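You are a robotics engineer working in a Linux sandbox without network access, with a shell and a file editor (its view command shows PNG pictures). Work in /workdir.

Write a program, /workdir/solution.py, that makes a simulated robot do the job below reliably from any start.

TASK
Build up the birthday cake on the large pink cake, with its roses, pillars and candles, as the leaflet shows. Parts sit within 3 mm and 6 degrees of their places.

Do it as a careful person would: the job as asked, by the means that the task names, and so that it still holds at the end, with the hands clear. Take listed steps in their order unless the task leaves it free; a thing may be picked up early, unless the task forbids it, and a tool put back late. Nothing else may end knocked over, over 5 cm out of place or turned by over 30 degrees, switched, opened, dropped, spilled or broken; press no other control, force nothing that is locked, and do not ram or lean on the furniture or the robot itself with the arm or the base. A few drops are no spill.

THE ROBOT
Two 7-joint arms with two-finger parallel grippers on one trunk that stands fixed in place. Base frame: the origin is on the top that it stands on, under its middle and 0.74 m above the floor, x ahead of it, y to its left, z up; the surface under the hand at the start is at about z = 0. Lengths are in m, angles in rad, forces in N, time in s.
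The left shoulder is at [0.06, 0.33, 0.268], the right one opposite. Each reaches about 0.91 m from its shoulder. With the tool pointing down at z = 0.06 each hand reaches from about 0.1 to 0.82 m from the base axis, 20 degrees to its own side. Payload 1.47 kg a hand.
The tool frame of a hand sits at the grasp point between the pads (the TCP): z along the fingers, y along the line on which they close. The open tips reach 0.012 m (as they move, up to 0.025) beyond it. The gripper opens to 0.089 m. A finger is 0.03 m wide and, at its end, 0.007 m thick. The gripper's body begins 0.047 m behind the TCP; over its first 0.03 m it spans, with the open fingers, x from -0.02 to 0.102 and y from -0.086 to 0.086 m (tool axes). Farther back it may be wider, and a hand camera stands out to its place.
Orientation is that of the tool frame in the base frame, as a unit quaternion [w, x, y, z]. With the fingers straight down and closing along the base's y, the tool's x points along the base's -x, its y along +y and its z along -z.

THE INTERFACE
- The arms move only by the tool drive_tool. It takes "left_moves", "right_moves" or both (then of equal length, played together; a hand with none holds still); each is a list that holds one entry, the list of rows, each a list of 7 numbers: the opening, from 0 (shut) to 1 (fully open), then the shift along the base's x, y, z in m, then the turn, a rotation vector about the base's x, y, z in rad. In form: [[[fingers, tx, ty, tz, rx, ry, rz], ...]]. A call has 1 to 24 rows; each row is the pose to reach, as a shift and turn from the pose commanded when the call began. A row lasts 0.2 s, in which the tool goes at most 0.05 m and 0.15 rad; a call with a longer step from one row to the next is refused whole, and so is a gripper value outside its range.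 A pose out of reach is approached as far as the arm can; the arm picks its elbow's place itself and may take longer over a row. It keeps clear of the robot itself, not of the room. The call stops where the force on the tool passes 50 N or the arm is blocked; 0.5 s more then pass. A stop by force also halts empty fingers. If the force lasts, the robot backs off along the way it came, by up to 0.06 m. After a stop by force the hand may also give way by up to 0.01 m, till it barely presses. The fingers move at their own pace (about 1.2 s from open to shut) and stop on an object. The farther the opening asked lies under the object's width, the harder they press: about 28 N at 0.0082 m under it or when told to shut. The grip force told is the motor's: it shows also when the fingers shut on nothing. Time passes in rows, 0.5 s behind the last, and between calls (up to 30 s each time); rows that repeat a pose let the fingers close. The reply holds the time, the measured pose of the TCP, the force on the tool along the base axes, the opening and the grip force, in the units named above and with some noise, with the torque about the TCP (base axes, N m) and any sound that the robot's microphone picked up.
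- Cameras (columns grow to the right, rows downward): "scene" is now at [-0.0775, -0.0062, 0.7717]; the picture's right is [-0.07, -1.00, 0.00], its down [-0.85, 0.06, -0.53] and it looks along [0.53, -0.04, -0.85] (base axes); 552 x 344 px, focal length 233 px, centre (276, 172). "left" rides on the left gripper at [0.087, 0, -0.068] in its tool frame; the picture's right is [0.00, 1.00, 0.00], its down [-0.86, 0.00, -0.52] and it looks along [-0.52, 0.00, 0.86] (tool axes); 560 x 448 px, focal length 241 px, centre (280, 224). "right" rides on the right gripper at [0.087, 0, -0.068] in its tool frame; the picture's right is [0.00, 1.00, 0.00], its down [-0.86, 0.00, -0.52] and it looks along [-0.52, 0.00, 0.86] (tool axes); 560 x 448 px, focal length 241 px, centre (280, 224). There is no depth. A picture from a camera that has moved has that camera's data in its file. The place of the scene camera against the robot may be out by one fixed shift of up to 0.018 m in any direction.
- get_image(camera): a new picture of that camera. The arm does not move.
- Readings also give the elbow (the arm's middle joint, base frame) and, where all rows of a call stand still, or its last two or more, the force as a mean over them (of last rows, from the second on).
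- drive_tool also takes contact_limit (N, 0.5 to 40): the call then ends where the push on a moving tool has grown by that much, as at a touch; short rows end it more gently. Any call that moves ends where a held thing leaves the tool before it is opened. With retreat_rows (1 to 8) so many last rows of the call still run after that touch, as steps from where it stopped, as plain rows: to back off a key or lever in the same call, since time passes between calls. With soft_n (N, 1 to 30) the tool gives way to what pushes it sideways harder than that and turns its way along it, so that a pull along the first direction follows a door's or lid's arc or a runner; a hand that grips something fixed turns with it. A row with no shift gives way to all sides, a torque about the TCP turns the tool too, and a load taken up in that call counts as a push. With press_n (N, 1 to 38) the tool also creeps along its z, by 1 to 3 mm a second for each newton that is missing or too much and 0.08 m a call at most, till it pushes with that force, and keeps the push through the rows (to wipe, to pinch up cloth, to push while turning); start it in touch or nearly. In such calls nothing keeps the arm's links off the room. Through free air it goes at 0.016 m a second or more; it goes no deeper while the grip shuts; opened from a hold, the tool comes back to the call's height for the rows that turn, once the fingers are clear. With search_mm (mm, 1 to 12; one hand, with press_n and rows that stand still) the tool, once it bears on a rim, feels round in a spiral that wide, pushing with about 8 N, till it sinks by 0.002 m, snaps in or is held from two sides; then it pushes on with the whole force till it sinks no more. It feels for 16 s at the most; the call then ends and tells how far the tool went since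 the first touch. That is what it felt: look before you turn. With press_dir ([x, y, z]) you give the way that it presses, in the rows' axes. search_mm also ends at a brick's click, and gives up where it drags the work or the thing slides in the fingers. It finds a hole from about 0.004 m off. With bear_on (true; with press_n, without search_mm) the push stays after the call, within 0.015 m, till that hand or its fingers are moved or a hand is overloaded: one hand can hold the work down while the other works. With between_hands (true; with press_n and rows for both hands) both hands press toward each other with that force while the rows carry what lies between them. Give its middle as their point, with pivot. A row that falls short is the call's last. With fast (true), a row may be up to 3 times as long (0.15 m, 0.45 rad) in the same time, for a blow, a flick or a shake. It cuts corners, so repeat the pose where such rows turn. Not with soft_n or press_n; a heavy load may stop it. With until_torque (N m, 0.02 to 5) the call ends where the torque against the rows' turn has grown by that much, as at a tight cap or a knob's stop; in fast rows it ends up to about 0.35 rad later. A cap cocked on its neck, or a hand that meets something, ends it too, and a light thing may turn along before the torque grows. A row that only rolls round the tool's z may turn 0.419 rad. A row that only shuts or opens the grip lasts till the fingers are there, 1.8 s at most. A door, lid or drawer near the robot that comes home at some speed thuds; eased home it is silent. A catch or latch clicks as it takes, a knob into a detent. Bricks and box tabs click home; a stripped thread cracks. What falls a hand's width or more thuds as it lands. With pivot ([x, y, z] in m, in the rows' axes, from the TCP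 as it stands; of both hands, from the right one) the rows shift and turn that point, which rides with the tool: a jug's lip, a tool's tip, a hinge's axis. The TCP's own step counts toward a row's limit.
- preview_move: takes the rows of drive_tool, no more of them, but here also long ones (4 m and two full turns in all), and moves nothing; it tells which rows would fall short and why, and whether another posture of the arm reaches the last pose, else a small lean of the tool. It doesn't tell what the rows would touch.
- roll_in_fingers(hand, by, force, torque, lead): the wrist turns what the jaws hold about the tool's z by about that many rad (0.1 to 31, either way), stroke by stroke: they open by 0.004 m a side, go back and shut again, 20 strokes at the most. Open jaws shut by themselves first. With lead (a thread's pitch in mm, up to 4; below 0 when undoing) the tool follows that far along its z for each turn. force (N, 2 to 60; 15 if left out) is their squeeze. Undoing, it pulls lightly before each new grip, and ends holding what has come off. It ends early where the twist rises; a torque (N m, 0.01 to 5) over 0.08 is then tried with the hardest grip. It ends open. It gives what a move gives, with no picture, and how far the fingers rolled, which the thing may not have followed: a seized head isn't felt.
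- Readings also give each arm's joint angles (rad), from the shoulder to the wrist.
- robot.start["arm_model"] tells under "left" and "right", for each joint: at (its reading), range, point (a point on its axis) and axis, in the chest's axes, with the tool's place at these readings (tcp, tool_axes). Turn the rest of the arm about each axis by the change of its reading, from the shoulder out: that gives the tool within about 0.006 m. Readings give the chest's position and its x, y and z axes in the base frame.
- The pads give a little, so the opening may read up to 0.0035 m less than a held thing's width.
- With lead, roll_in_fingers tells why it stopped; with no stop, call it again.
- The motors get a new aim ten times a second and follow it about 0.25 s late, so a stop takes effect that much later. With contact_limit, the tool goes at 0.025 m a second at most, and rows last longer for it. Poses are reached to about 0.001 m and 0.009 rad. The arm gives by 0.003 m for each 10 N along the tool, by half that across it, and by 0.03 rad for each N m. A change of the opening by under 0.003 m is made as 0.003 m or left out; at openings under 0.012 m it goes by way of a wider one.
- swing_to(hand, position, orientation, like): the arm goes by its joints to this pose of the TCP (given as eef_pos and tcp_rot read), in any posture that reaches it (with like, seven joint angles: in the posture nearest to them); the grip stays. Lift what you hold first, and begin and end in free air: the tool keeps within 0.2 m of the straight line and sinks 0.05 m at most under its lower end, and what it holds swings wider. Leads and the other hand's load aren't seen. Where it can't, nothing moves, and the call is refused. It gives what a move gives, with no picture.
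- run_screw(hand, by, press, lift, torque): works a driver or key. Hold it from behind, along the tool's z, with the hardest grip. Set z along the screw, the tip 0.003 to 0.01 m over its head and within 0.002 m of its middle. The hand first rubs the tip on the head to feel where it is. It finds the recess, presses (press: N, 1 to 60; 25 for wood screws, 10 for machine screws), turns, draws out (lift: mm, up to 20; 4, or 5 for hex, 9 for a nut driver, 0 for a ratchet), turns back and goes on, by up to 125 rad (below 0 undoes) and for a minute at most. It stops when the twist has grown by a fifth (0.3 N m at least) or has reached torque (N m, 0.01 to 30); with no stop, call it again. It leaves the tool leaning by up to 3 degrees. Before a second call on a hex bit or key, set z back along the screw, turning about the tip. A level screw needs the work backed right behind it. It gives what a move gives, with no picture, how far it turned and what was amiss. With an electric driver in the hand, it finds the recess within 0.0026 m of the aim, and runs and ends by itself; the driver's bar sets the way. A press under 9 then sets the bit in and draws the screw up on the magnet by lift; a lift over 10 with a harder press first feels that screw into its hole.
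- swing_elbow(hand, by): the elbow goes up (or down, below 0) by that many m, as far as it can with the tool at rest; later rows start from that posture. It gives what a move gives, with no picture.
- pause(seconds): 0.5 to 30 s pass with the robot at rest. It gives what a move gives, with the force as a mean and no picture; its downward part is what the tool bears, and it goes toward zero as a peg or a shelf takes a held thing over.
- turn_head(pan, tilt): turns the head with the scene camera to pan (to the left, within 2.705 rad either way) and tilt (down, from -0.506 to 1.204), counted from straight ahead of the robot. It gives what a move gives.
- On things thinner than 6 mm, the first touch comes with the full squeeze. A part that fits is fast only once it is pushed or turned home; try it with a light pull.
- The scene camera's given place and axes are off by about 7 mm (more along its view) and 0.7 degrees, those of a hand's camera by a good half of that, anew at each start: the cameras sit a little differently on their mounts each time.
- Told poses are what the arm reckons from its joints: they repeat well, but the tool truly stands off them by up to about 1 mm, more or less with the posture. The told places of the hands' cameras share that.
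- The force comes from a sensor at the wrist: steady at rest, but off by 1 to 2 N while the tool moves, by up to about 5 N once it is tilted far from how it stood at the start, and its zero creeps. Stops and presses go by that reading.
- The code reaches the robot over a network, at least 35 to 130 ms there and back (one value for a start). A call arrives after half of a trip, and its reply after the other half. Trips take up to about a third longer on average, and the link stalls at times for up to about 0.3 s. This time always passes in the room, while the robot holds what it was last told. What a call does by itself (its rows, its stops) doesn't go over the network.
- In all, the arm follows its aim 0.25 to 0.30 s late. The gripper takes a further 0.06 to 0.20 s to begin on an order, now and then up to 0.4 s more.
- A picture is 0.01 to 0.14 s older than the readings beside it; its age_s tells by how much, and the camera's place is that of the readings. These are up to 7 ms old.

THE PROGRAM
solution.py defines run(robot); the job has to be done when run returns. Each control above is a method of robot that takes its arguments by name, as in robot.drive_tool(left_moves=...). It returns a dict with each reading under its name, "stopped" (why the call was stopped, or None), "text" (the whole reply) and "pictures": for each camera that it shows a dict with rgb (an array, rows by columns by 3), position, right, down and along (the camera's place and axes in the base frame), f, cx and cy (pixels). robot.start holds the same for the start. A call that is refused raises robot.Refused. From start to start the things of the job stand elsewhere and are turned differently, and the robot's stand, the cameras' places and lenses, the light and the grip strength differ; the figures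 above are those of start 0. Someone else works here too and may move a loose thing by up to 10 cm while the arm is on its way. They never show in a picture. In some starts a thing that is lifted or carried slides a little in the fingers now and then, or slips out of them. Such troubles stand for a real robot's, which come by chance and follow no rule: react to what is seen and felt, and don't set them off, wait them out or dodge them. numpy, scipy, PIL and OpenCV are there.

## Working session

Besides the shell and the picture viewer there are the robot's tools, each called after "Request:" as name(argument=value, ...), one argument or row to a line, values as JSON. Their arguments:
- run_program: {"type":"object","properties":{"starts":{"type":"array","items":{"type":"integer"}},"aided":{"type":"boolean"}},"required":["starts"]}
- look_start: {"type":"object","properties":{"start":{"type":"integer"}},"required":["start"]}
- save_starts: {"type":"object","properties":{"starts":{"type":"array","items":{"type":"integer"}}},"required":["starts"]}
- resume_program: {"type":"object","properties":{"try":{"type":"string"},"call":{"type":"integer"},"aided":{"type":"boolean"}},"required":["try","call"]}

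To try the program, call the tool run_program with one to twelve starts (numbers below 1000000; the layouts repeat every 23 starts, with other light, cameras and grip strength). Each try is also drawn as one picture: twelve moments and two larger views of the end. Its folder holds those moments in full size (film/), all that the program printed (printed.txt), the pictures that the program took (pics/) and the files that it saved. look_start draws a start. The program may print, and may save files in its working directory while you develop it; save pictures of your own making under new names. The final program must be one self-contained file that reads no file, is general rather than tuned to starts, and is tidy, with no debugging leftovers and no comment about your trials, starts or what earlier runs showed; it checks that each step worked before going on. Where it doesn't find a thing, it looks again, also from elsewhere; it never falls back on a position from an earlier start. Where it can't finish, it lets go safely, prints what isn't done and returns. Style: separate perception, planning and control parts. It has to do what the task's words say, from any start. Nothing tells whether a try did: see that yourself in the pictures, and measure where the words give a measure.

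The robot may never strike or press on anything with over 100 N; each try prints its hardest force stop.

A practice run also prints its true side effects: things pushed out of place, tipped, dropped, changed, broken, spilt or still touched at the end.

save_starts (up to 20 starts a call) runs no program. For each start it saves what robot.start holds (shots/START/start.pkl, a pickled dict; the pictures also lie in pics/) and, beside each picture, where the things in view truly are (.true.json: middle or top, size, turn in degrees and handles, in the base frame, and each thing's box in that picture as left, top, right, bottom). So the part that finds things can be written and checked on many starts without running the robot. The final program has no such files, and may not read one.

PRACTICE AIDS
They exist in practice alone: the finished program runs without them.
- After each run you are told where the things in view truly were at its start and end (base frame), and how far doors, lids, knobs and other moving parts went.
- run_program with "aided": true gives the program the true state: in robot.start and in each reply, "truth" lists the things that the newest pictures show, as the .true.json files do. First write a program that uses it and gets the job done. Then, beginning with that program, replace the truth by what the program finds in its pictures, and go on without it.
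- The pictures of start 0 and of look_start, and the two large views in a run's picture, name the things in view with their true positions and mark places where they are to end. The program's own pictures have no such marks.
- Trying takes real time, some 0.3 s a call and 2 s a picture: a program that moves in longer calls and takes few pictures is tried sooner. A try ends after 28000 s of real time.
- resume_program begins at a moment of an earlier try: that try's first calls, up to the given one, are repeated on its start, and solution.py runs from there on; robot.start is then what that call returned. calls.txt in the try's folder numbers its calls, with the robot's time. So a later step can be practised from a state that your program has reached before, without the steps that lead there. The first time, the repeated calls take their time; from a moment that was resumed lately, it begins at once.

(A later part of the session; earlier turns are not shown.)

```bash
cd /workdir; cat src/t_bear.py src/o_cradle.py src/r_motion.py
```

```text
# ======================================================================================
# Control: the small cake
# ======================================================================================

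LEAST_WEIGHT = 1.7


class Bearer:
    """Carries the small cake on the fingers of both hands, which touch nothing but its board."""

    def __init__(self, arms, cake, plan):
        self.arms, self.cake, self.way, self.moves = arms, cake, plan.way, plan.moves
        self.holds, self.tare = {}, 0.0

    def mount(self):
        """Brings the cake onto the spike, or else back to where it stood; tells whether it got there."""
        self.approach()
        self.slip_under()
        self.carry(shifted(self.way[0], UP * 14 * MM), 1.2 * MM)
        threaded, aloft = False, shifted(self.way[0], UP * (self.way[-2] - self.way[0])[2, 3])
        if self.weight() > LEAST_WEIGHT:
            self.carry(aloft)
            self.carry(self.way[-2])
            threaded = self.thread()
            if not threaded:
                self.carry(self.way[-2])
                self.carry(aloft)
                self.carry(shifted(self.way[0], UP * 14 * MM))
        self.set_down(self.way[-1 if threaded else 0])
        return threaded

    def pose(self):
        """Where the hands bear the cake."""
        return blend(*(self.arms.pose(hand) @ hold for hand, hold in self.holds.items()), 0.5)

    def weight(self):
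        self.arms.rest()
        return -sum(self.arms.force(hand)[2] for hand in HANDS) - self.tare

    def carry(self, goal, pace=6 * MM):
        self.arms.bear(self.pose(), goal, pace)

    def sink(self, height):
        self.arms.bear(self.pose(), shifted(self.pose(), UP * (height - self.pose()[2, 3])), 0.8 * MM, contact_limit=5)

    def approach(self):
        """Takes both hands to their places beside the cake."""
        for move in self.moves:
            self.arms.grip(move.hand, move.opening)
        for first, second in (self.moves[::-1], self.moves):
            self.arms.go(first.hand, first.tool, first.joints[0])
            with contextlib.suppress(NoWay):
                return self.arms.go(second.hand, second.tool, second.joints[0], may_shift_other=False)
        raise NoWay('no free way for both arms')

    def slip_under(self):
        """Slides the fingers down beside the cake's board, and then in under its rim."""
        tools = {move.hand: self.cake.pose @ inverse(move.hold) for move in self.moves}
        clear = {hand: outward(tool, self.cake.pose, RIM_SLACK) for hand, tool in tools.items()}
        for back, pace in ((25 * MM, 10 * MM), (0, 3 * MM)):
            if self.arms.slide_all({hand: drawn_back(tool, back) for hand, tool in clear.items()}, pace, 2, contact_limit=5):
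                self.arms.slide_all({move.hand: move.tool for move in self.moves}, 10 * MM)
                raise Setback('the fingers met something on their way under the small cake')
        self.tare = self.weight()
        sides = {hand: unit((tool - self.cake.pose)[:3, 3] * [1, 1, 0]) for hand, tool in tools.items()}
        squeezed = {hand: shifted(tools[hand], SQUEEZE * unit(sides[OTHER[hand]] - sides[hand])) for hand in HANDS}
        self.arms.slide_all(squeezed, 1 * MM, 2, contact_limit=14)
        self.holds = {hand: inverse(self.arms.pose(hand)) @ self.cake.pose for hand in HANDS}

    def thread(self):
        """Lowers the cake over the spike's tip. If the tip takes its weight, it has missed, and it tries beside that."""
        home = self.way[-1]
        tip = home[2, 3] + SMALL_CAKE.entry
        for shift in [np.zeros(3), *(3.5 * MM * circle(6))]:
            for pace in (4 * MM, 1 * MM):
                self.carry(shifted(home, shift + UP * (SMALL_CAKE.entry + 7 * MM)), pace)
            full = self.weight()
            for depth in (2 * MM, 7 * MM, 12 * MM):
                self.sink(tip - depth)
                if self.weight() < full - LEAST_WEIGHT:
                    break
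            else:
                return True
            self.carry(shifted(self.pose(), UP * (tip + 7 * MM - self.pose()[2, 3])), 1.2 * MM)
        return False

    def set_down(self, home):
        """Lowers the cake till it stands, and draws the fingers out from under it."""
        self.sink(home[2, 3] - 1 * MM)
        self.cake.place(home)
        clear = {move.hand: outward(self.pose() @ inverse(move.hold), home, RIM_SLACK + 1 * MM) for move in self.moves}
        self.arms.slide_all(clear, 1 * MM, 1)
        self.arms.slide_all({hand: drawn_back(tool, STAND_OFF) for hand, tool in clear.items()}, 8 * MM)


# ======================================================================================
# Planning: carrying the small cake
# ======================================================================================

SQUEEZE, RIM_SLACK, UNDER_RIM = 7 * MM, 3 * MM, 25.5 * MM
SIDES = 72
Cradle = collections.namedtuple('Cradle', 'cost way moves')
Cradle.__doc__ = """The poses through which the small cake is carried, and each hand's move for that."""


def cradle_holds():
    """Ways to touch the cake's board with two open fingers that slant under its rim: holds, openings and costs."""
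    lean, opening, flip = grid(np.radians([24, 30, 36, 42]), np.array([55, 72, 86]) * MM, [0, np.pi]).T
    axes = about(1, np.pi + lean)
    beyond = (UNDER_RIM - 2 * PAD_HALF_WIDTH * np.sin(lean)) / np.cos(lean)
    rim = np.c_[np.sqrt(SMALL_CAKE.radius ** 2 - opening ** 2 / 4), 0 * lean, 0 * lean - SMALL_CAKE.length]
    origins = rim - axes[..., 0] * PAD_HALF_WIDTH - axes[..., 2] * (finger_reach(opening) - beyond)[:, None]
    tools = frame(axes @ about(2, flip), origins)
    return inverse(tools) @ upright((0, 0, 0)), opening, 40 * (lean - np.radians(30)) ** 2 + 0.3 * (opening < 0.07)


def widest_gap(openings, askew):
    """The widest angle between the four fingers round the rim, with the hands that far from being opposite."""
    return np.pi + abs(askew) - np.arcsin(np.array(openings) / 2 / SMALL_CAKE.radius).sum()


def outward(tools, cakes, distance):
    """The tool poses, moved level and away from the cake's axis."""
    return shifted(tools, unit((tools - cakes)[..., :3, 3] * [1, 1, 0]) * distance)


def way_between(start, goal):
    """The small cake's poses from its stand, up, across and down onto the spike."""
    height = goal[2, 3] + SMALL_CAKE.entry + UNDER_RIM + 12 * MM
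    shares = np.r_[np.zeros(4), np.linspace(0, 1, 7), 1]
    origins = start[:3, 3] + np.outer(shares, (goal - start)[:3, 3])
    origins[:-1, 2] = np.r_[np.linspace(start[2, 3], height, 5), np.full(6, height)]
    turn = wrap(azimuth_of(goal[:3, 0]) - azimuth_of(start[:3, 0]))
    return upright(origins, azimuth_of(start[:3, 0]) + shares * turn)


def bearers(handling, hand, small, way, sides, ignore):
    """For each side of the cake (a turn about its axis), the moves in which the hand can bear it along the way."""
    holds, openings, costs = cradle_holds()
    number, side = grid(range(len(holds)), range(len(sides))).T
    holds = holds[number] @ sides[side]
    tools = way @ inverse(holds)[:, None]
    clear = [outward(tools[:, end], way[end], RIM_SLACK) for end in (0, -1)]
    paths = np.concatenate([backed(clear[0], [STAND_OFF, 0]), tools[:, 1:], backed(clear[1], [0, STAND_OFF])], 1)
    reached = np.unique(handling.planner.tracks(hand, paths)[0])
    moves = collections.defaultdict(list)
    for i, joints, extra in zip(*handling.rate(hand, paths[reached], openings[number[reached]], ignore)):
        i = reached[i]
        room = handling.planner.clearance(hand, joints, hand_balls(WIDEST)[-1:], None, ignore).min()
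        if room > 0:
            cost = costs[number[i]] + extra + 2 * ramp(room, 20 * MM, 0) + handling.planner.random.normal(0, handling.whim)
            moves[side[i]].append(Move(cost, hand, holds[i], openings[number[i]], paths[i, 0], joints))
    return moves


def plan_cradle(handling, small, seat, ignore=()):
    """The cheapest way for both hands to carry the small cake to its seat, with its holes over the pillars; or None."""
    planner, plans = handling.planner, []
    for goal in seat.pose @ spins(4):
        way = way_between(small.pose, goal)
        turn = abs(wrap(azimuth_of(goal[:3, 0]) - azimuth_of(small.pose[:3, 0])))
        if turn < 1.7:
            left, right = (bearers(handling, hand, small, way, spins(SIDES), [small, *ignore]) for hand in HANDS)
            for (side, lefts), (facing, rights) in itertools.product(left.items(), right.items()):
                askew = wrap(2 * np.pi * (side - facing) / SIDES + np.pi)
                for a, b in itertools.product(lefts, rights) if abs(askew) < 0.9 else ():
                    gap = widest_gap([a.opening, b.opening], askew)
                    if gap < np.radians(156):
                        cost = a.cost + b.cost + 0.5 * turn + 4 * ramp(gap, np.radians(115), np.radians(156)) ** 2
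                        plans.append(Cradle(cost + askew ** 2, way, (a, b)))
    for plan in sorted(plans, key=lambda plan: plan.cost)[:400]:
        balls = [[planner.occupied(move.hand, joints, hand_balls(move.opening)) for joints in move.joints[1::3]]
                 for move in plan.moves]
        if all(planner.apart(a[None, :, :3], a[:, 3], b) > ROUTE_GAP for a, b in zip(*balls)):
            return plan
    return None


# ======================================================================================
# Control: moving the arms
# ======================================================================================

MOST_ROWS = 24


class Setback(Exception):
    """A step did not work out; the job may try it another way."""


class NoWay(Setback):
    """An arm cannot get where it is wanted."""


class Lost(Setback):
    """A thing of the shape is not at the spot where it was expected."""

    def __init__(self, shape, spot):
        super().__init__(f'a {shape.name} is missing')
        self.shape, self.spot = shape, spot


class Arms:
    """Moves the two arms and keeps their latest readings."""

    def __init__(self, robot, planner):
        self.robot, self.planner, self.reading = robot, planner, robot.start
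        self.rested = False
        self.asked = {hand: WIDEST for hand in HANDS}
        self.load = {hand: np.zeros((0, 4)) for hand in HANDS}
        self.mounts = {hand: MOUNT for hand in HANDS}
        self.casts = {hand: np.zeros(3, np.float32) for hand in HANDS}

    def pose(self, hand):
        turn = Rotation.from_quat(np.roll(self.reading[hand + '_tcp_rot'], -1))
        return frame(turn.as_matrix(), self.reading[hand + '_eef_pos'])

    def joints(self, hand):
        return np.array(self.reading[hand + '_joint angles'])

    def opening(self, hand):
        return float(self.reading[hand + '_opening'])

    def force(self, hand):
        return np.array(self.reading.get(hand + '_mean force', self.reading[hand + '_force']))

    def body(self, hand):
        """The hand and what it holds, as balls in the tool frame."""
        return np.vstack([hand_balls(self.opening(hand)), self.load[hand]])

    def occupied(self, hand):
        return self.planner.occupied(hand, self.joints(hand), self.body(hand))

    def picture(self, hand):
        """A picture from a hand, or from the head for None, once the arms have come to rest."""
        if not self.rested:
            self.rest()
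        camera = hand or 'scene'
        view = View(self.robot.get_image(camera=camera)['pictures'][camera], hand)
        if hand:
            view.tool = frame(view.pose[:3, :3] @ MOUNT[:3, :3].T, self.pose(hand)[:3, 3])
            view.pose = view.tool @ self.mounts[hand]
            view.tints -= self.casts[hand]
        for side in HANDS:
            view.robot += self.planner.arms[side].solids(self.joints(side), self.pose(side), self.opening(side))
        return view

    def rest(self):
        self.reading, self.rested = self.robot.pause(seconds=0.5), True

    def drive(self, paths, **options):
        """Takes each hand through its poses, one to a row; tells whether it was stopped on the way."""
        moves = {}
        for hand, poses in paths.items():
            now = self.pose(hand)
            turns = rotation_vector(poses[:, :3, :3] @ now[:3, :3].T)
            grip = np.full(len(poses), self.asked[hand] / WIDEST)
            moves[hand + '_moves'] = [np.c_[grip, poses[:, :3, 3] - now[:3, 3], turns].tolist()]
        try:
            self.reading, self.rested = self.robot.drive_tool(**moves, **options), False
        except self.robot.Refused as refusal:
            raise NoWay(f'a move was refused: {refusal}') from refusal
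        return bool(self.reading['stopped'])

    def slide(self, hand, goal, pace=25 * MM, rests=0, **options):
        return self.slide_all({hand: goal}, pace, rests, **options)

    def slide_all(self, goals, pace, rests=0, **options):
        """Moves each tool along a straight line and keeps it there for some rows; tells whether it was stopped."""
        rows = min(max(steps_between(self.pose(hand), goal, pace, 0.1) for hand, goal in goals.items()), MOST_ROWS - rests)
        shares = np.minimum(np.arange(1, rows + rests + 1) / rows, 1)
        return self.drive({hand: blend(self.pose(hand), goal, shares) for hand, goal in goals.items()}, **options)

    def bear(self, start, goal, pace, **options):
        """Moves both hands as one, so that what they bear goes gently from one pose to another; tells of a stop."""
        calls = steps_between(start, goal, pace * (MOST_ROWS - 1), 0.5)
        for begin, end in itertools.pairwise(blend(start, goal, np.linspace(0, 1, calls + 1))):
            rows = np.clip(steps_between(begin, end, pace, 0.025), 3, MOST_ROWS - 1)
            speeds = np.r_[np.minimum(np.minimum(np.arange(rows), np.arange(rows)[::-1]) + 1, 3), 0]
            motions = blend(begin, end, np.cumsum(speeds) / speeds.sum()) @ inverse(begin)
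            if self.drive({hand: motions @ self.pose(hand) for hand in HANDS}, **options):
                return True
        return False

    def grip(self, hand, opening):
        """Drives the fingers to an opening and returns the one that they reach."""
        self.asked[hand] = opening
        self.drive({hand: self.pose(hand)[None]})
        return self.opening(hand)

    def press(self, hand, height, most):
        """Pushes the tool down to a height, making up for the arm's give, with about `most` newtons at most.

        It ends unloaded, and returns by how much it stayed above that height.
        """
        idle, give = self.force(hand)[2], 0.0
        for _ in range(4):
            spare = most - (self.force(hand)[2] - idle)
            goal = shifted(self.pose(hand), UP * (height - self.pose(hand)[2, 3]))
            stopped = self.slide(hand, goal, 1.5 * MM, 2, contact_limit=float(np.clip(spare, 3, 30)))
            short = self.pose(hand)[2, 3] - height
            give = 0.0 if stopped else give + short
            if stopped or short < 0.4 * MM or self.force(hand)[2] - idle > most - 2:
                break
        if give > 0.5 * MM:
            self.slide(hand, shifted(self.pose(hand), UP * min(give, 5 * MM)))
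        return short

    def swing(self, hand, joints, pose=None, splits=3):
        """Goes straight through the joints' space, in halves where the tool would stray too far."""
        now = self.joints(hand)
        if pose is None:
            pose = self.planner.arms[hand].forward(joints[None])[0][0]
        if not splits or self.planner.is_direct(hand, now, joints):
            turn = np.roll(Rotation.from_matrix(pose[:3, :3]).as_quat(), 1)
            self.rested = False
            try:
                self.reading = self.robot.swing_to(hand=hand, position=pose[:3, 3].tolist(),
                                                   orientation=turn.tolist(), like=joints.tolist())
            except self.robot.Refused as refusal:
                if not splits:
                    raise NoWay(f'the {hand} arm cannot swing there: {refusal}') from refusal
            else:
                if self.reading['stopped']:
                    raise Setback(f'the {hand} arm was stopped: {self.reading["stopped"]}')
                return
        self.swing(hand, (now + joints) / 2, None, splits - 1)
        self.swing(hand, joints, pose, splits - 1)

    def go(self, hand, pose, track, may_shift_other=True):
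        """Takes the hand to a pose in free air, moving the other arm aside if it is in the way.

        `track` is the posture for that pose, or several that the hand is about to take, ending with that one.
        A wrist that is bent back gets a wide berth: short of room, the robot would swing its elbow out instead.
        """
        body, other, track = self.body(hand), OTHER[hand], np.atleast_2d(track)
        berth = np.array([0, 0, 0, 0.08 * (track[-1, 5] < BENT_BACK)])
        rival, now, joints, route = self.occupied(other) + berth, self.joints(hand), track[-1], None
        if self.planner.apart(*self.planner.arms[hand].balls(track, body), rival).min() > ROUTE_GAP:
            route = self.planner.route(hand, now, joints, body, rival)
        if route is None and may_shift_other and (alone := self.planner.route(hand, now, joints, body, None)) is not None:
            way = np.vstack([track, *(np.linspace(a, b, 4) for a, b in zip([now, *alone], alone))])
            self.step_aside(other, self.planner.occupied(hand, way, body) + berth)
            route = self.planner.route(hand, now, joints, body, self.occupied(other))
        if route is None:
            raise NoWay(f'no free way for the {hand} arm')
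        for via in route[:-1]:
            self.swing(hand, via)
        self.swing(hand, joints, pose)

    def step_aside(self, hand, keep_off=np.zeros((0, 4))):
        """Parks the hand, fingers down, well away from the given balls."""
        arm = self.planner.arms[hand]
        outward = np.sign(arm.shoulder[1])
        swivel, span, height, yaw = grid(np.arange(-0.4, 1.3, 0.2), [0.25, 0.35, 0.45], [0.25, 0.33, 0.42], [-1, 0, 1]).T
        places = arm.shoulder * [1, 1, 0] + direction(outward * swivel) * span[:, None] + height[:, None] * UP
        poses = upright(places, outward * swivel + yaw)
        for berth in (0.07, 0.03, 0.0):
            found = self.planner.choose(hand, poses, np.zeros(len(poses)), self.joints(hand), self.body(hand),
                                        keep_off + [0, 0, 0, berth])
            if found:
                break
        self.go_to_any(found, may_shift_other=False)

    def park(self):
        """Takes both hands up and away from the work, as far as there is a way."""
        for hand in sorted(HANDS, key=lambda hand: -self.pose(hand)[2, 3]):
            with contextlib.suppress(NoWay):
                self.step_aside(hand, self.occupied(OTHER[hand]))

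    def go_to_any(self, options, may_shift_other=True):
        """Goes to the cheapest of the options (cost, hand, pose, joints) that has a free way; returns its hand."""
        for _, hand, pose, joints in sorted(options, key=lambda option: option[0]):
            try:
                self.go(hand, pose, joints, may_shift_other)
                return hand
            except NoWay:
                continue
        raise NoWay('no free way for an arm')
```

```bash
cd /workdir; cat src/s_scout.py
```

```text
# ======================================================================================
# Control: looking
# ======================================================================================

PARTS = {PLATE: 1, ROSES['red']: 3, ROSES['yellow']: 3, CANDLE: 4, PILLAR: 4, HOLDER: 4}
NO_FIT, FAINT_FIT, CLEAR_FIT, MARKS_FIT = 0.08, 0.17, 0.28, 0.2
SEARCHED_HALF = np.array([0.56, 0.30])


class Scout:
    """Takes the cameras to where they can see, and keeps the world up to date."""

    def __init__(self, arms):
        self.arms, self.planner, self.world = arms, arms.planner, arms.planner.world
        self.random = self.planner.random
        self.mat = self.board = self.cake = self.small = None
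        self.seats, self.phantoms = [], []

    def look_at(self, hands, points, blockers, earlier, ranges, elevations, rival=None):
        """A picture of the points; the other arm stays put if its balls are given as the rival."""
        arms, eyes = self.arms, [view.eye for view in earlier]
        options = [option for hand in hands
                   for option in self.planner.viewpoints(hand, arms.mounts[hand], points, blockers, eyes, ranges, elevations,
                                                         arms.joints(hand), arms.body(hand), rival)]
        return arms.picture(arms.go_to_any(options, rival is None))

    def sweep(self, centre, half, heights):
        """Yields pictures, without end, that together show a patch of the table from many sides."""
        points = self.cells(centre, half - 0.03, [MAT_TOP], half.min() / 7).reshape(-1, 3)
        points = points[np.min([norm((points - arm.shoulder)[:, :2]) for arm in self.planner.arms.values()], 0) > 0.1]
        tall = [solid for item in self.world.items if item.summit > 0.07 and item not in UNSEEN for solid in item.solids]
        coverage = Coverage(self.planner, self.arms.mounts, points, heights, tall)
        while True:
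            options = [coverage.next_views(hand, self.arms.joints(hand), self.arms.body(hand)) for hand in HANDS]
            view = self.arms.picture(self.arms.go_to_any(sum(options, [])))
            coverage.note(view.pose)
            yield view

    def cells(self, centre, half, heights, step):
        """A grid (x, y, z, 3) of points round a place, lined up with the mat."""
        sides = [np.arange(-extent, extent, step) for extent in half]
        points = transform(frame(self.mat[:3, :3], centre * [1, 1, 0]), grid(*sides, heights))
        return points.reshape(*map(len, sides), len(heights), 3)

    def survey(self):
        """Finds everything on the table, and where the cameras sit on the hands."""
        self.world.reset()
        self.find_table()
        if Box(self.mat, MAT_HALF).distance(UNSEEN[1].centre) < 0.07:
            self.world.items.remove(UNSEEN[1])
        sweep = self.sweep(self.mat[:3, 3], SEARCHED_HALF, (0.34, 0.45))
        views = list(itertools.islice(sweep, 10))
        views += self.calibrate(views, sweep)
        self.find_furniture(views)
        for _ in range(3):
            cells = self.cells(self.board[:3, 3], SEARCHED_HALF, np.arange(1, 14) * 5 * MM, 5 * MM)
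            if not sum(self.add_parts(shape, views, cells) for shape in PARTS):
                return
            views += itertools.islice(sweep, 3)

    def find_table(self):
        """Finds the grey mat with the head, which looks round if it does not show."""
        self.mat, fit = find_mat(View(self.arms.robot.start['pictures']['scene']))
        for pan in (0.0, 0.4, -0.4):
            if fit > 0.3:
                return
            self.arms.park()
            self.arms.robot.turn_head(pan=pan, tilt=1.0)
            self.mat, fit = find_mat(self.arms.picture(None))
        raise Setback('the board was not found')

    def calibrate(self, views, sweep):
        """Finds the large cake and the cameras' mounts, and returns the pictures taken for that."""
        recent, taken = views, []
        for _ in range(3):
            top = find_pink_disc([view.past() for view in recent], self.mat)
            if top is not None:
                fresh = []
                for hand, side in itertools.product(HANDS, (-1, 0, 1)):
                    with contextlib.suppress(NoWay):
                        fresh.append(self.look_down(hand, top, side))
                pose, mounts, agreeing = calibrate([view.past() for view in recent + fresh], top)
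                taken += fresh
                if agreeing > 0.75:
                    break
            recent = list(itertools.islice(sweep, 6))
            taken += recent
        else:
            raise Setback('the large cake was not found')
        self.arms.mounts.update(mounts)
        for view in views + taken:
            view.pose = view.tool @ mounts[view.hand]
        if not first_hole_is_red([view.past() for view in fresh or recent], pose):
            pose = pose @ frame(about(2, np.pi))
        self.cake = self.world.add(Thing(BIG_CAKE, pose))
        return taken

    def look_down(self, hand, target, side):
        """A picture from above and to one side, with the picture's right turned that way."""
        azimuth = azimuth_of(target - self.planner.arms[hand].shoulder) + 1.7 * side
        offsets = grid(*[np.arange(-2, 3) * 0.02] * 2, [0, 0.04, 0.1, 0.16])
        eyes = target + direction(azimuth) * (0.12 if side else 0.03) + UP * 0.25 + offsets
        poses = camera_poses(self.arms.mounts[hand], target, eyes)
        costs = 8 * norm(offsets)[:, None, None] + 2 * angle_between(poses[..., :3, 0], direction(azimuth))
        options = self.planner.choose(hand, poses.reshape(-1, 4, 4), costs.ravel(), self.arms.joints(hand), self.arms.body(hand))
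        return self.arms.picture(self.arms.go_to_any(options))

    def find_furniture(self, views):
        """Finds the board, the leaflet and the small cake, and with that frees the arms to go low."""
        seen = [view.past(self.cake.solids) for view in views]
        self.board, fit = find_board(seen, self.mat)
        if fit < 0.12:
            raise Setback('the racks were not found')
        for hand in HANDS:
            self.arms.casts[hand] = colour_cast([view for view in seen if view.hand == hand], self.board).astype(np.float32)
        for view in views:
            view.tints -= self.arms.casts[view.hand]
        self.world.items.insert(0, board_at(self.board))
        self.add_leaflet(seen)
        stand = transform(self.board, STAND_PLACE[None])[0] * [1, 1, 0] + UP * (STAND_TOP + SMALL_CAKE.length)
        pose, fit = match_holes(seen, SMALL_CAKE, upright(stand), 0.02, np.radians(np.arange(90)))
        self.small = self.world.add(Thing(SMALL_CAKE, pose))
        self.seats = seats_of(self.cake, self.small)
        self.world.items[:] = [item for item in self.world.items if item not in UNSEEN]

    def add_leaflet(self, views):
        """Finds the leaflet roughly, and then exactly with a look at each of its sides."""
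        sheet, fit = find_leaflet(views, self.board, self.random)
        if fit < 0.1:
            return
        for side in (-1, 1):
            edge = transform(sheet, SHEET_HALF * grid([0], [side], [-0.6, 0, 0.6]) + [0.02, 0, 0])
            with contextlib.suppress(NoWay):
                view = self.look_at(HANDS, edge, leaflet_at(sheet).solids, [], [0.3, 0.36, 0.42], [1.0, 1.25, 0.75, 1.5])
                views = views + [view.past(self.cake.solids)]
        sheet, fit = find_leaflet(views, self.board, self.random)
        if fit > 0.15:
            self.world.add(leaflet_at(sheet))

    def add_parts(self, shape, views, cells, least=FAINT_FIT):
        """Adds those parts of a shape that the world lacks and the views show; returns how many it still lacks.

        Places where a close look has already shown nothing are doubted.
        """
        lacking = self.lacking(shape)
        found = find_parts(shape, views, cells, self.world, lacking, self.random) if lacking else []
        found = sorted(((fit - 0.1 * self.doubts(thing), thing) for fit, thing in found), key=lambda entry: -entry[0])[:lacking]
        return lacking - len([self.world.add(thing) for fit, thing in found if fit > least])

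    def doubts(self, thing):
        """How often a close look has shown no such part in that place."""
        return sum(phantom.shape is thing.shape and phantom.distance(thing.middle) < 5 * MM for phantom in self.phantoms)

    def lacking(self, shape):
        return PARTS[shape] - sum(thing.shape is shape for thing in self.world.things())

    def placed(self):
        return [seat for step in self.seats for seat in step if seat.part]

    def loose(self, shape):
        placed = [seat.part for seat in self.placed()]
        return [thing for thing in self.world.things() if thing.shape is shape and thing not in placed]

    def forget(self, thing):
        """Gives up a part that is not where it was thought to be."""
        self.world.items.remove(thing)
        raise Lost(thing.shape, thing.middle)

    def inspect(self, thing):
        """Looks at a loose part from two sides, or more if it shows poorly, and corrects its pose; returns the views."""
        shape, views, fit = thing.shape, [], 0.0
        points = thing.top + np.outer(np.linspace(0, 0.7 * shape.length, 4), thing.axis) + UP * min(shape.radius, 5 * MM)
        cells = self.cells(thing.middle, np.full(2, 0.02 + shape.radius), thing.middle[2] + np.arange(-5, 6) * 4 * MM, 4 * MM)
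        while len(views) < 2 or (len(views) < 4 and -NO_FIT < fit < CLEAR_FIT):
            views.append(self.look_at(HANDS, points, self.world.solids([thing]), views, 0.14 + 1.2 * shape.radius + np.array([0, 0.04, 0.09]),
                                      [0.85 if len(views) < 2 else 0.55, 0.65, 1.1, 1.35]))
            if len(views) > 1:
                found = find_parts(shape, views, cells, self.world.without(thing), 0, self.random, [thing.middle])
                fit, seen = found[0] if found else (-1.0, None)
        if fit < FAINT_FIT:
            self.phantoms.append(thing)
            self.forget(thing)
        thing.place(seen.pose)
        return views

    def check(self, thing, views):
        """Corrects a loose part's pose with the help of the last view. It has to show there, unless it has been found anew."""
        views, platforms = [view.past(self.world.solids([thing])) for view in views], self.world.platforms(thing.middle, 0.08)
        fit = Fitter(thing.shape, views[-1:], self.random, platforms).refine(thing.pose, 1.5 * MM, 0.05, 0.02, rounds=5)[2]
        if fit < NO_FIT and views[-1].sees(thing.middle, thing.shape.radius) and not self.doubts(thing):
            self.phantoms.append(thing)
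            self.forget(thing)
        fitter = Fitter(thing.shape, views, self.random, platforms)
        level, plumb = abs(thing.axis[2]) < 1e-6, abs(thing.axis[2]) > 1 - 1e-6
        thing.place(fitter.refine(thing.pose, 1.2 * MM, 0 if plumb else (0 if level else 0.06, 0.06), 0.02)[0])

    def search(self, shape, spot):
        """Looks for a missing part round the spot, and then all over the table."""
        heights = np.arange(1, max(thing.summit for thing in self.world.things()) / 5 / MM + 6) * 5 * MM
        for centre, half, eye_heights, counts in ((spot, np.full(2, 0.17), (0.24, 0.36), (3, 2)),
                                                  (self.board[:3, 3], SEARCHED_HALF + 0.1, (0.3, 0.45), (8, 4, 4))):
            sweep, views = self.sweep(centre, half, eye_heights), []
            for count in counts:
                views += itertools.islice(sweep, count)
                if not self.add_parts(shape, views, self.cells(centre, half, heights, 5 * MM), 0.25):
                    return

    def landmarks(self, cake, focus, hidden=None):
        """The marks by which a cake is found; one of its holes may be hidden by a part that is not yet noted there."""
        filled = [seat for seat in self.placed() if seat.host is cake and seat.hole is not None]
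        holes = sorted(set(range(len(cake.shape.holes))) - {seat.hole for seat in filled} - {hidden})
        return Landmarks(cake, holes, [seat.part for seat in filled], focus)

    def move(self, thing, motion):
        """Notes that a thing has moved, with all that it carries."""
        thing.place(motion @ thing.pose)
        for seat in self.placed():
            if seat.host is thing:
                self.move(seat.part, motion)

    def register(self, views, seat, held=(), hidden=None):
        """Corrects the place of the seat's cake and the views so that both agree about the seat; returns the views."""
        marks, solids, views = self.landmarks(seat.host, seat.mouth, hidden), self.world.solids() + list(held), list(views)
        found = {i: marks.offset(view.past(solids, 11 * MM)) for i, view in enumerate(views) if unit(view.eye - seat.mouth)[2] > 0.33}
        offsets = {i: offset for i, (offset, fit, _) in found.items() if fit > MARKS_FIT}
        if not offsets:
            if any(fit < MARKS_FIT / 2 and shown > 0.8 for _, fit, shown in found.values()):
                raise Lost(seat.host.shape, seat.host.top)
            return views
        shift = common_shift([views[i] for i in offsets], np.array(list(offsets.values())), seat.mouth)
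        self.move(seat.host, frame(origin=shift))
        for i, offset in offsets.items():
            sight = unit(seat.mouth - views[i].eye)
            views[i] = views[i].moved(shift - sight * (shift @ sight) - offset)
        return views

    def views_round(self, thing, ranges, elevations):
        """Two pictures of a thing's top from different sides."""
        points, views = thing.top + UP * MM + 0.6 * thing.shape.radii[0] * circle(4), []
        for _ in range(2):
            views.append(self.look_at(HANDS, points, self.world.solids([thing]), views, ranges, elevations))
        return views

    def locate(self, cake, span, rise=0.0):
        """Corrects a cake's pose by its marks; it may be off by that much sideways and upward."""
        views = self.views_round(cake, 1.5 * cake.shape.radius + np.array([0.06, 0.1, 0.15]), [0.85, 1.05, 0.7])
        marks = self.landmarks(cake, cake.top)
        views = [view.past(self.world.solids([cake, *marks.parts])) for view in views]
        motion, fit = marks.motion(views, span, np.pi / 4, rise, self.random)
        if fit < MARKS_FIT:
            raise Lost(cake.shape, cake.top)
        self.move(cake, motion)

    def search_cake(self, shape):
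        """Looks for a cake that is not where it was."""
        if shape is SMALL_CAKE:
            return self.locate(self.small, 40 * MM)
        views = itertools.islice(self.sweep(self.cake.top, np.full(2, 0.2), (0.36, 0.45)), 4)
        top = find_pink_disc([view.past() for view in views], self.mat)
        if top is not None:
            self.move(self.cake, frame(origin=(top - self.cake.top) * [1, 1, 0]))
        return self.locate(self.cake, 20 * MM)

    def find_spike(self, seat):
        """Moves the small cake's seat to where the plate's spike truly stands."""
        plate = next(other.part for other in self.placed() if other.shape is PLATE)
        views = self.register(self.views_round(plate, [0.22, 0.26, 0.3], [0.7, 0.9]), seat)
        fitter = Fitter(PLATE, [view.past(self.world.solids([plate])) for view in views], self.random)
        pose, _, fit = fitter.refine(plate.pose, 1.5 * MM, 0.01, 0.01)
        if fit > FAINT_FIT:
            seat.shift((pose - seat.pose)[:3, 3] * [1, 1, 0])

    def gauge(self, part, seat):
        """How far a part that has been left in a seat is from home."""
        cameras = {hand: self.arms.pose(hand) @ self.arms.mounts[hand] for hand in HANDS}
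        views = [self.arms.picture(hand) for hand, camera in cameras.items()
                 if norm(seat.mouth - camera[:3, 3]) < 0.3 and angle_between(seat.mouth - camera[:3, 3], camera[:3, 2]) < 0.75]
        for attempt in range(3):
            if attempt or not views:
                views = [self.look_at(HANDS, part.top[None] + UP * MM, self.world.solids([part]), views, [0.16, 0.2, 0.25], [0.6, 0.8])]
            views = self.register(views, seat, hidden=seat.hole)
            height, fit = height_over_seat([view.past(self.world.solids([part])) for view in views], seat)
            if fit > FAINT_FIT:
                return height
        return self.forget(part)

    def review(self, seats):
        """Looks over filled seats; one whose part does not show in it counts as free again."""
        views = []
        while seats and len(views) < 4:
            tops = np.array([seat.part.top + UP * MM for seat in seats])
            views.append(self.look_at(HANDS, tops, self.world.solids(), views, [0.2, 0.25, 0.3], [0.75, 0.6, 0.95]))
            found = [height_over_seat([views[-1].past(self.world.solids([seat.part]))], seat) for seat in seats]
            seats = [seat for seat, (height, fit) in zip(seats, found) if fit < FAINT_FIT or height > 4 * MM]
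        for seat in seats:
            seat.part = None

    def watch(self, hand, thing, seat, track, sides):
        """Pictures of a thing held over its seat: one from its hand, and some from the other.

        `track` lists the postures that the hand is about to take.
        """
        ends = thing.top + np.outer(thing.shape.length - np.array([0, 5, 12, 22]) * MM, thing.axis)
        points = np.vstack([seat.mouth + UP * MM + 3 * MM * circle(3), ends])
        if thing.shape is PLATE:
            points = transform(thing.pose, FEET * [1.3, 1.3, 0.8])
        ranges = np.array([0.14, 0.17, 0.21, 0.27]) + (0.04 if thing.shape is PLATE else 0)
        return self.look_across(hand, points, [self.arms.picture(hand)], ranges, [0.6, 0.45, 0.8], track, sides)

    def look_across(self, hand, points, views, ranges, elevations, track, sides):
        """Adds to the views some from the other hand, as far as it finds room beside this one."""
        arms, views = self.arms, list(views)
        blockers = self.world.solids() + self.planner.arms[hand].solids(arms.joints(hand), arms.pose(hand), arms.opening(hand))
        rival = self.planner.occupied(hand, np.vstack([*track, arms.joints(hand)]), arms.body(hand))
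        for _ in range(sides):
            with contextlib.suppress(NoWay):
                views.append(self.look_at([OTHER[hand]], points, blockers, views, ranges, elevations, rival))
        return views

    def find_feet(self, hand, hold):
        """Holds the plate up, where the other hand can see its feet from the side; returns the hold turned to match them."""
        arms, outward = self.arms, np.array([1, np.sign(self.planner.arms[hand].shoulder[1]), 1])
        for middle in np.array([[0.48, 0.08, 0.31], [0.52, 0.0, 0.36], [0.45, 0.16, 0.4]]) * outward:
            offsets = grid(*[[-0.04, 0, 0.04]] * 2, [0, 0.04])
            tools = upright(middle + offsets)[:, None] @ spins(12) @ inverse(hold)
            costs = 10 * norm(offsets)[:, None] - tools[..., 1, 0] * outward[1]
            arms.go_to_any(self.planner.choose(hand, tools.reshape(-1, 4, 4), costs.ravel(), arms.joints(hand), arms.body(hand)))
            plate = arms.pose(hand) @ hold
            views = self.look_across(hand, transform(plate, FEET + UP * 4 * MM), [], [0.18, 0.21, 0.25], [-0.03, -0.1], [], 2)
            if views:
                pose, fit = turn_to_feet([view.past() for view in views], plate)
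                if fit > FAINT_FIT:
                    return hold @ inverse(plate) @ pose
        raise Setback("the plate's feet do not show")
```

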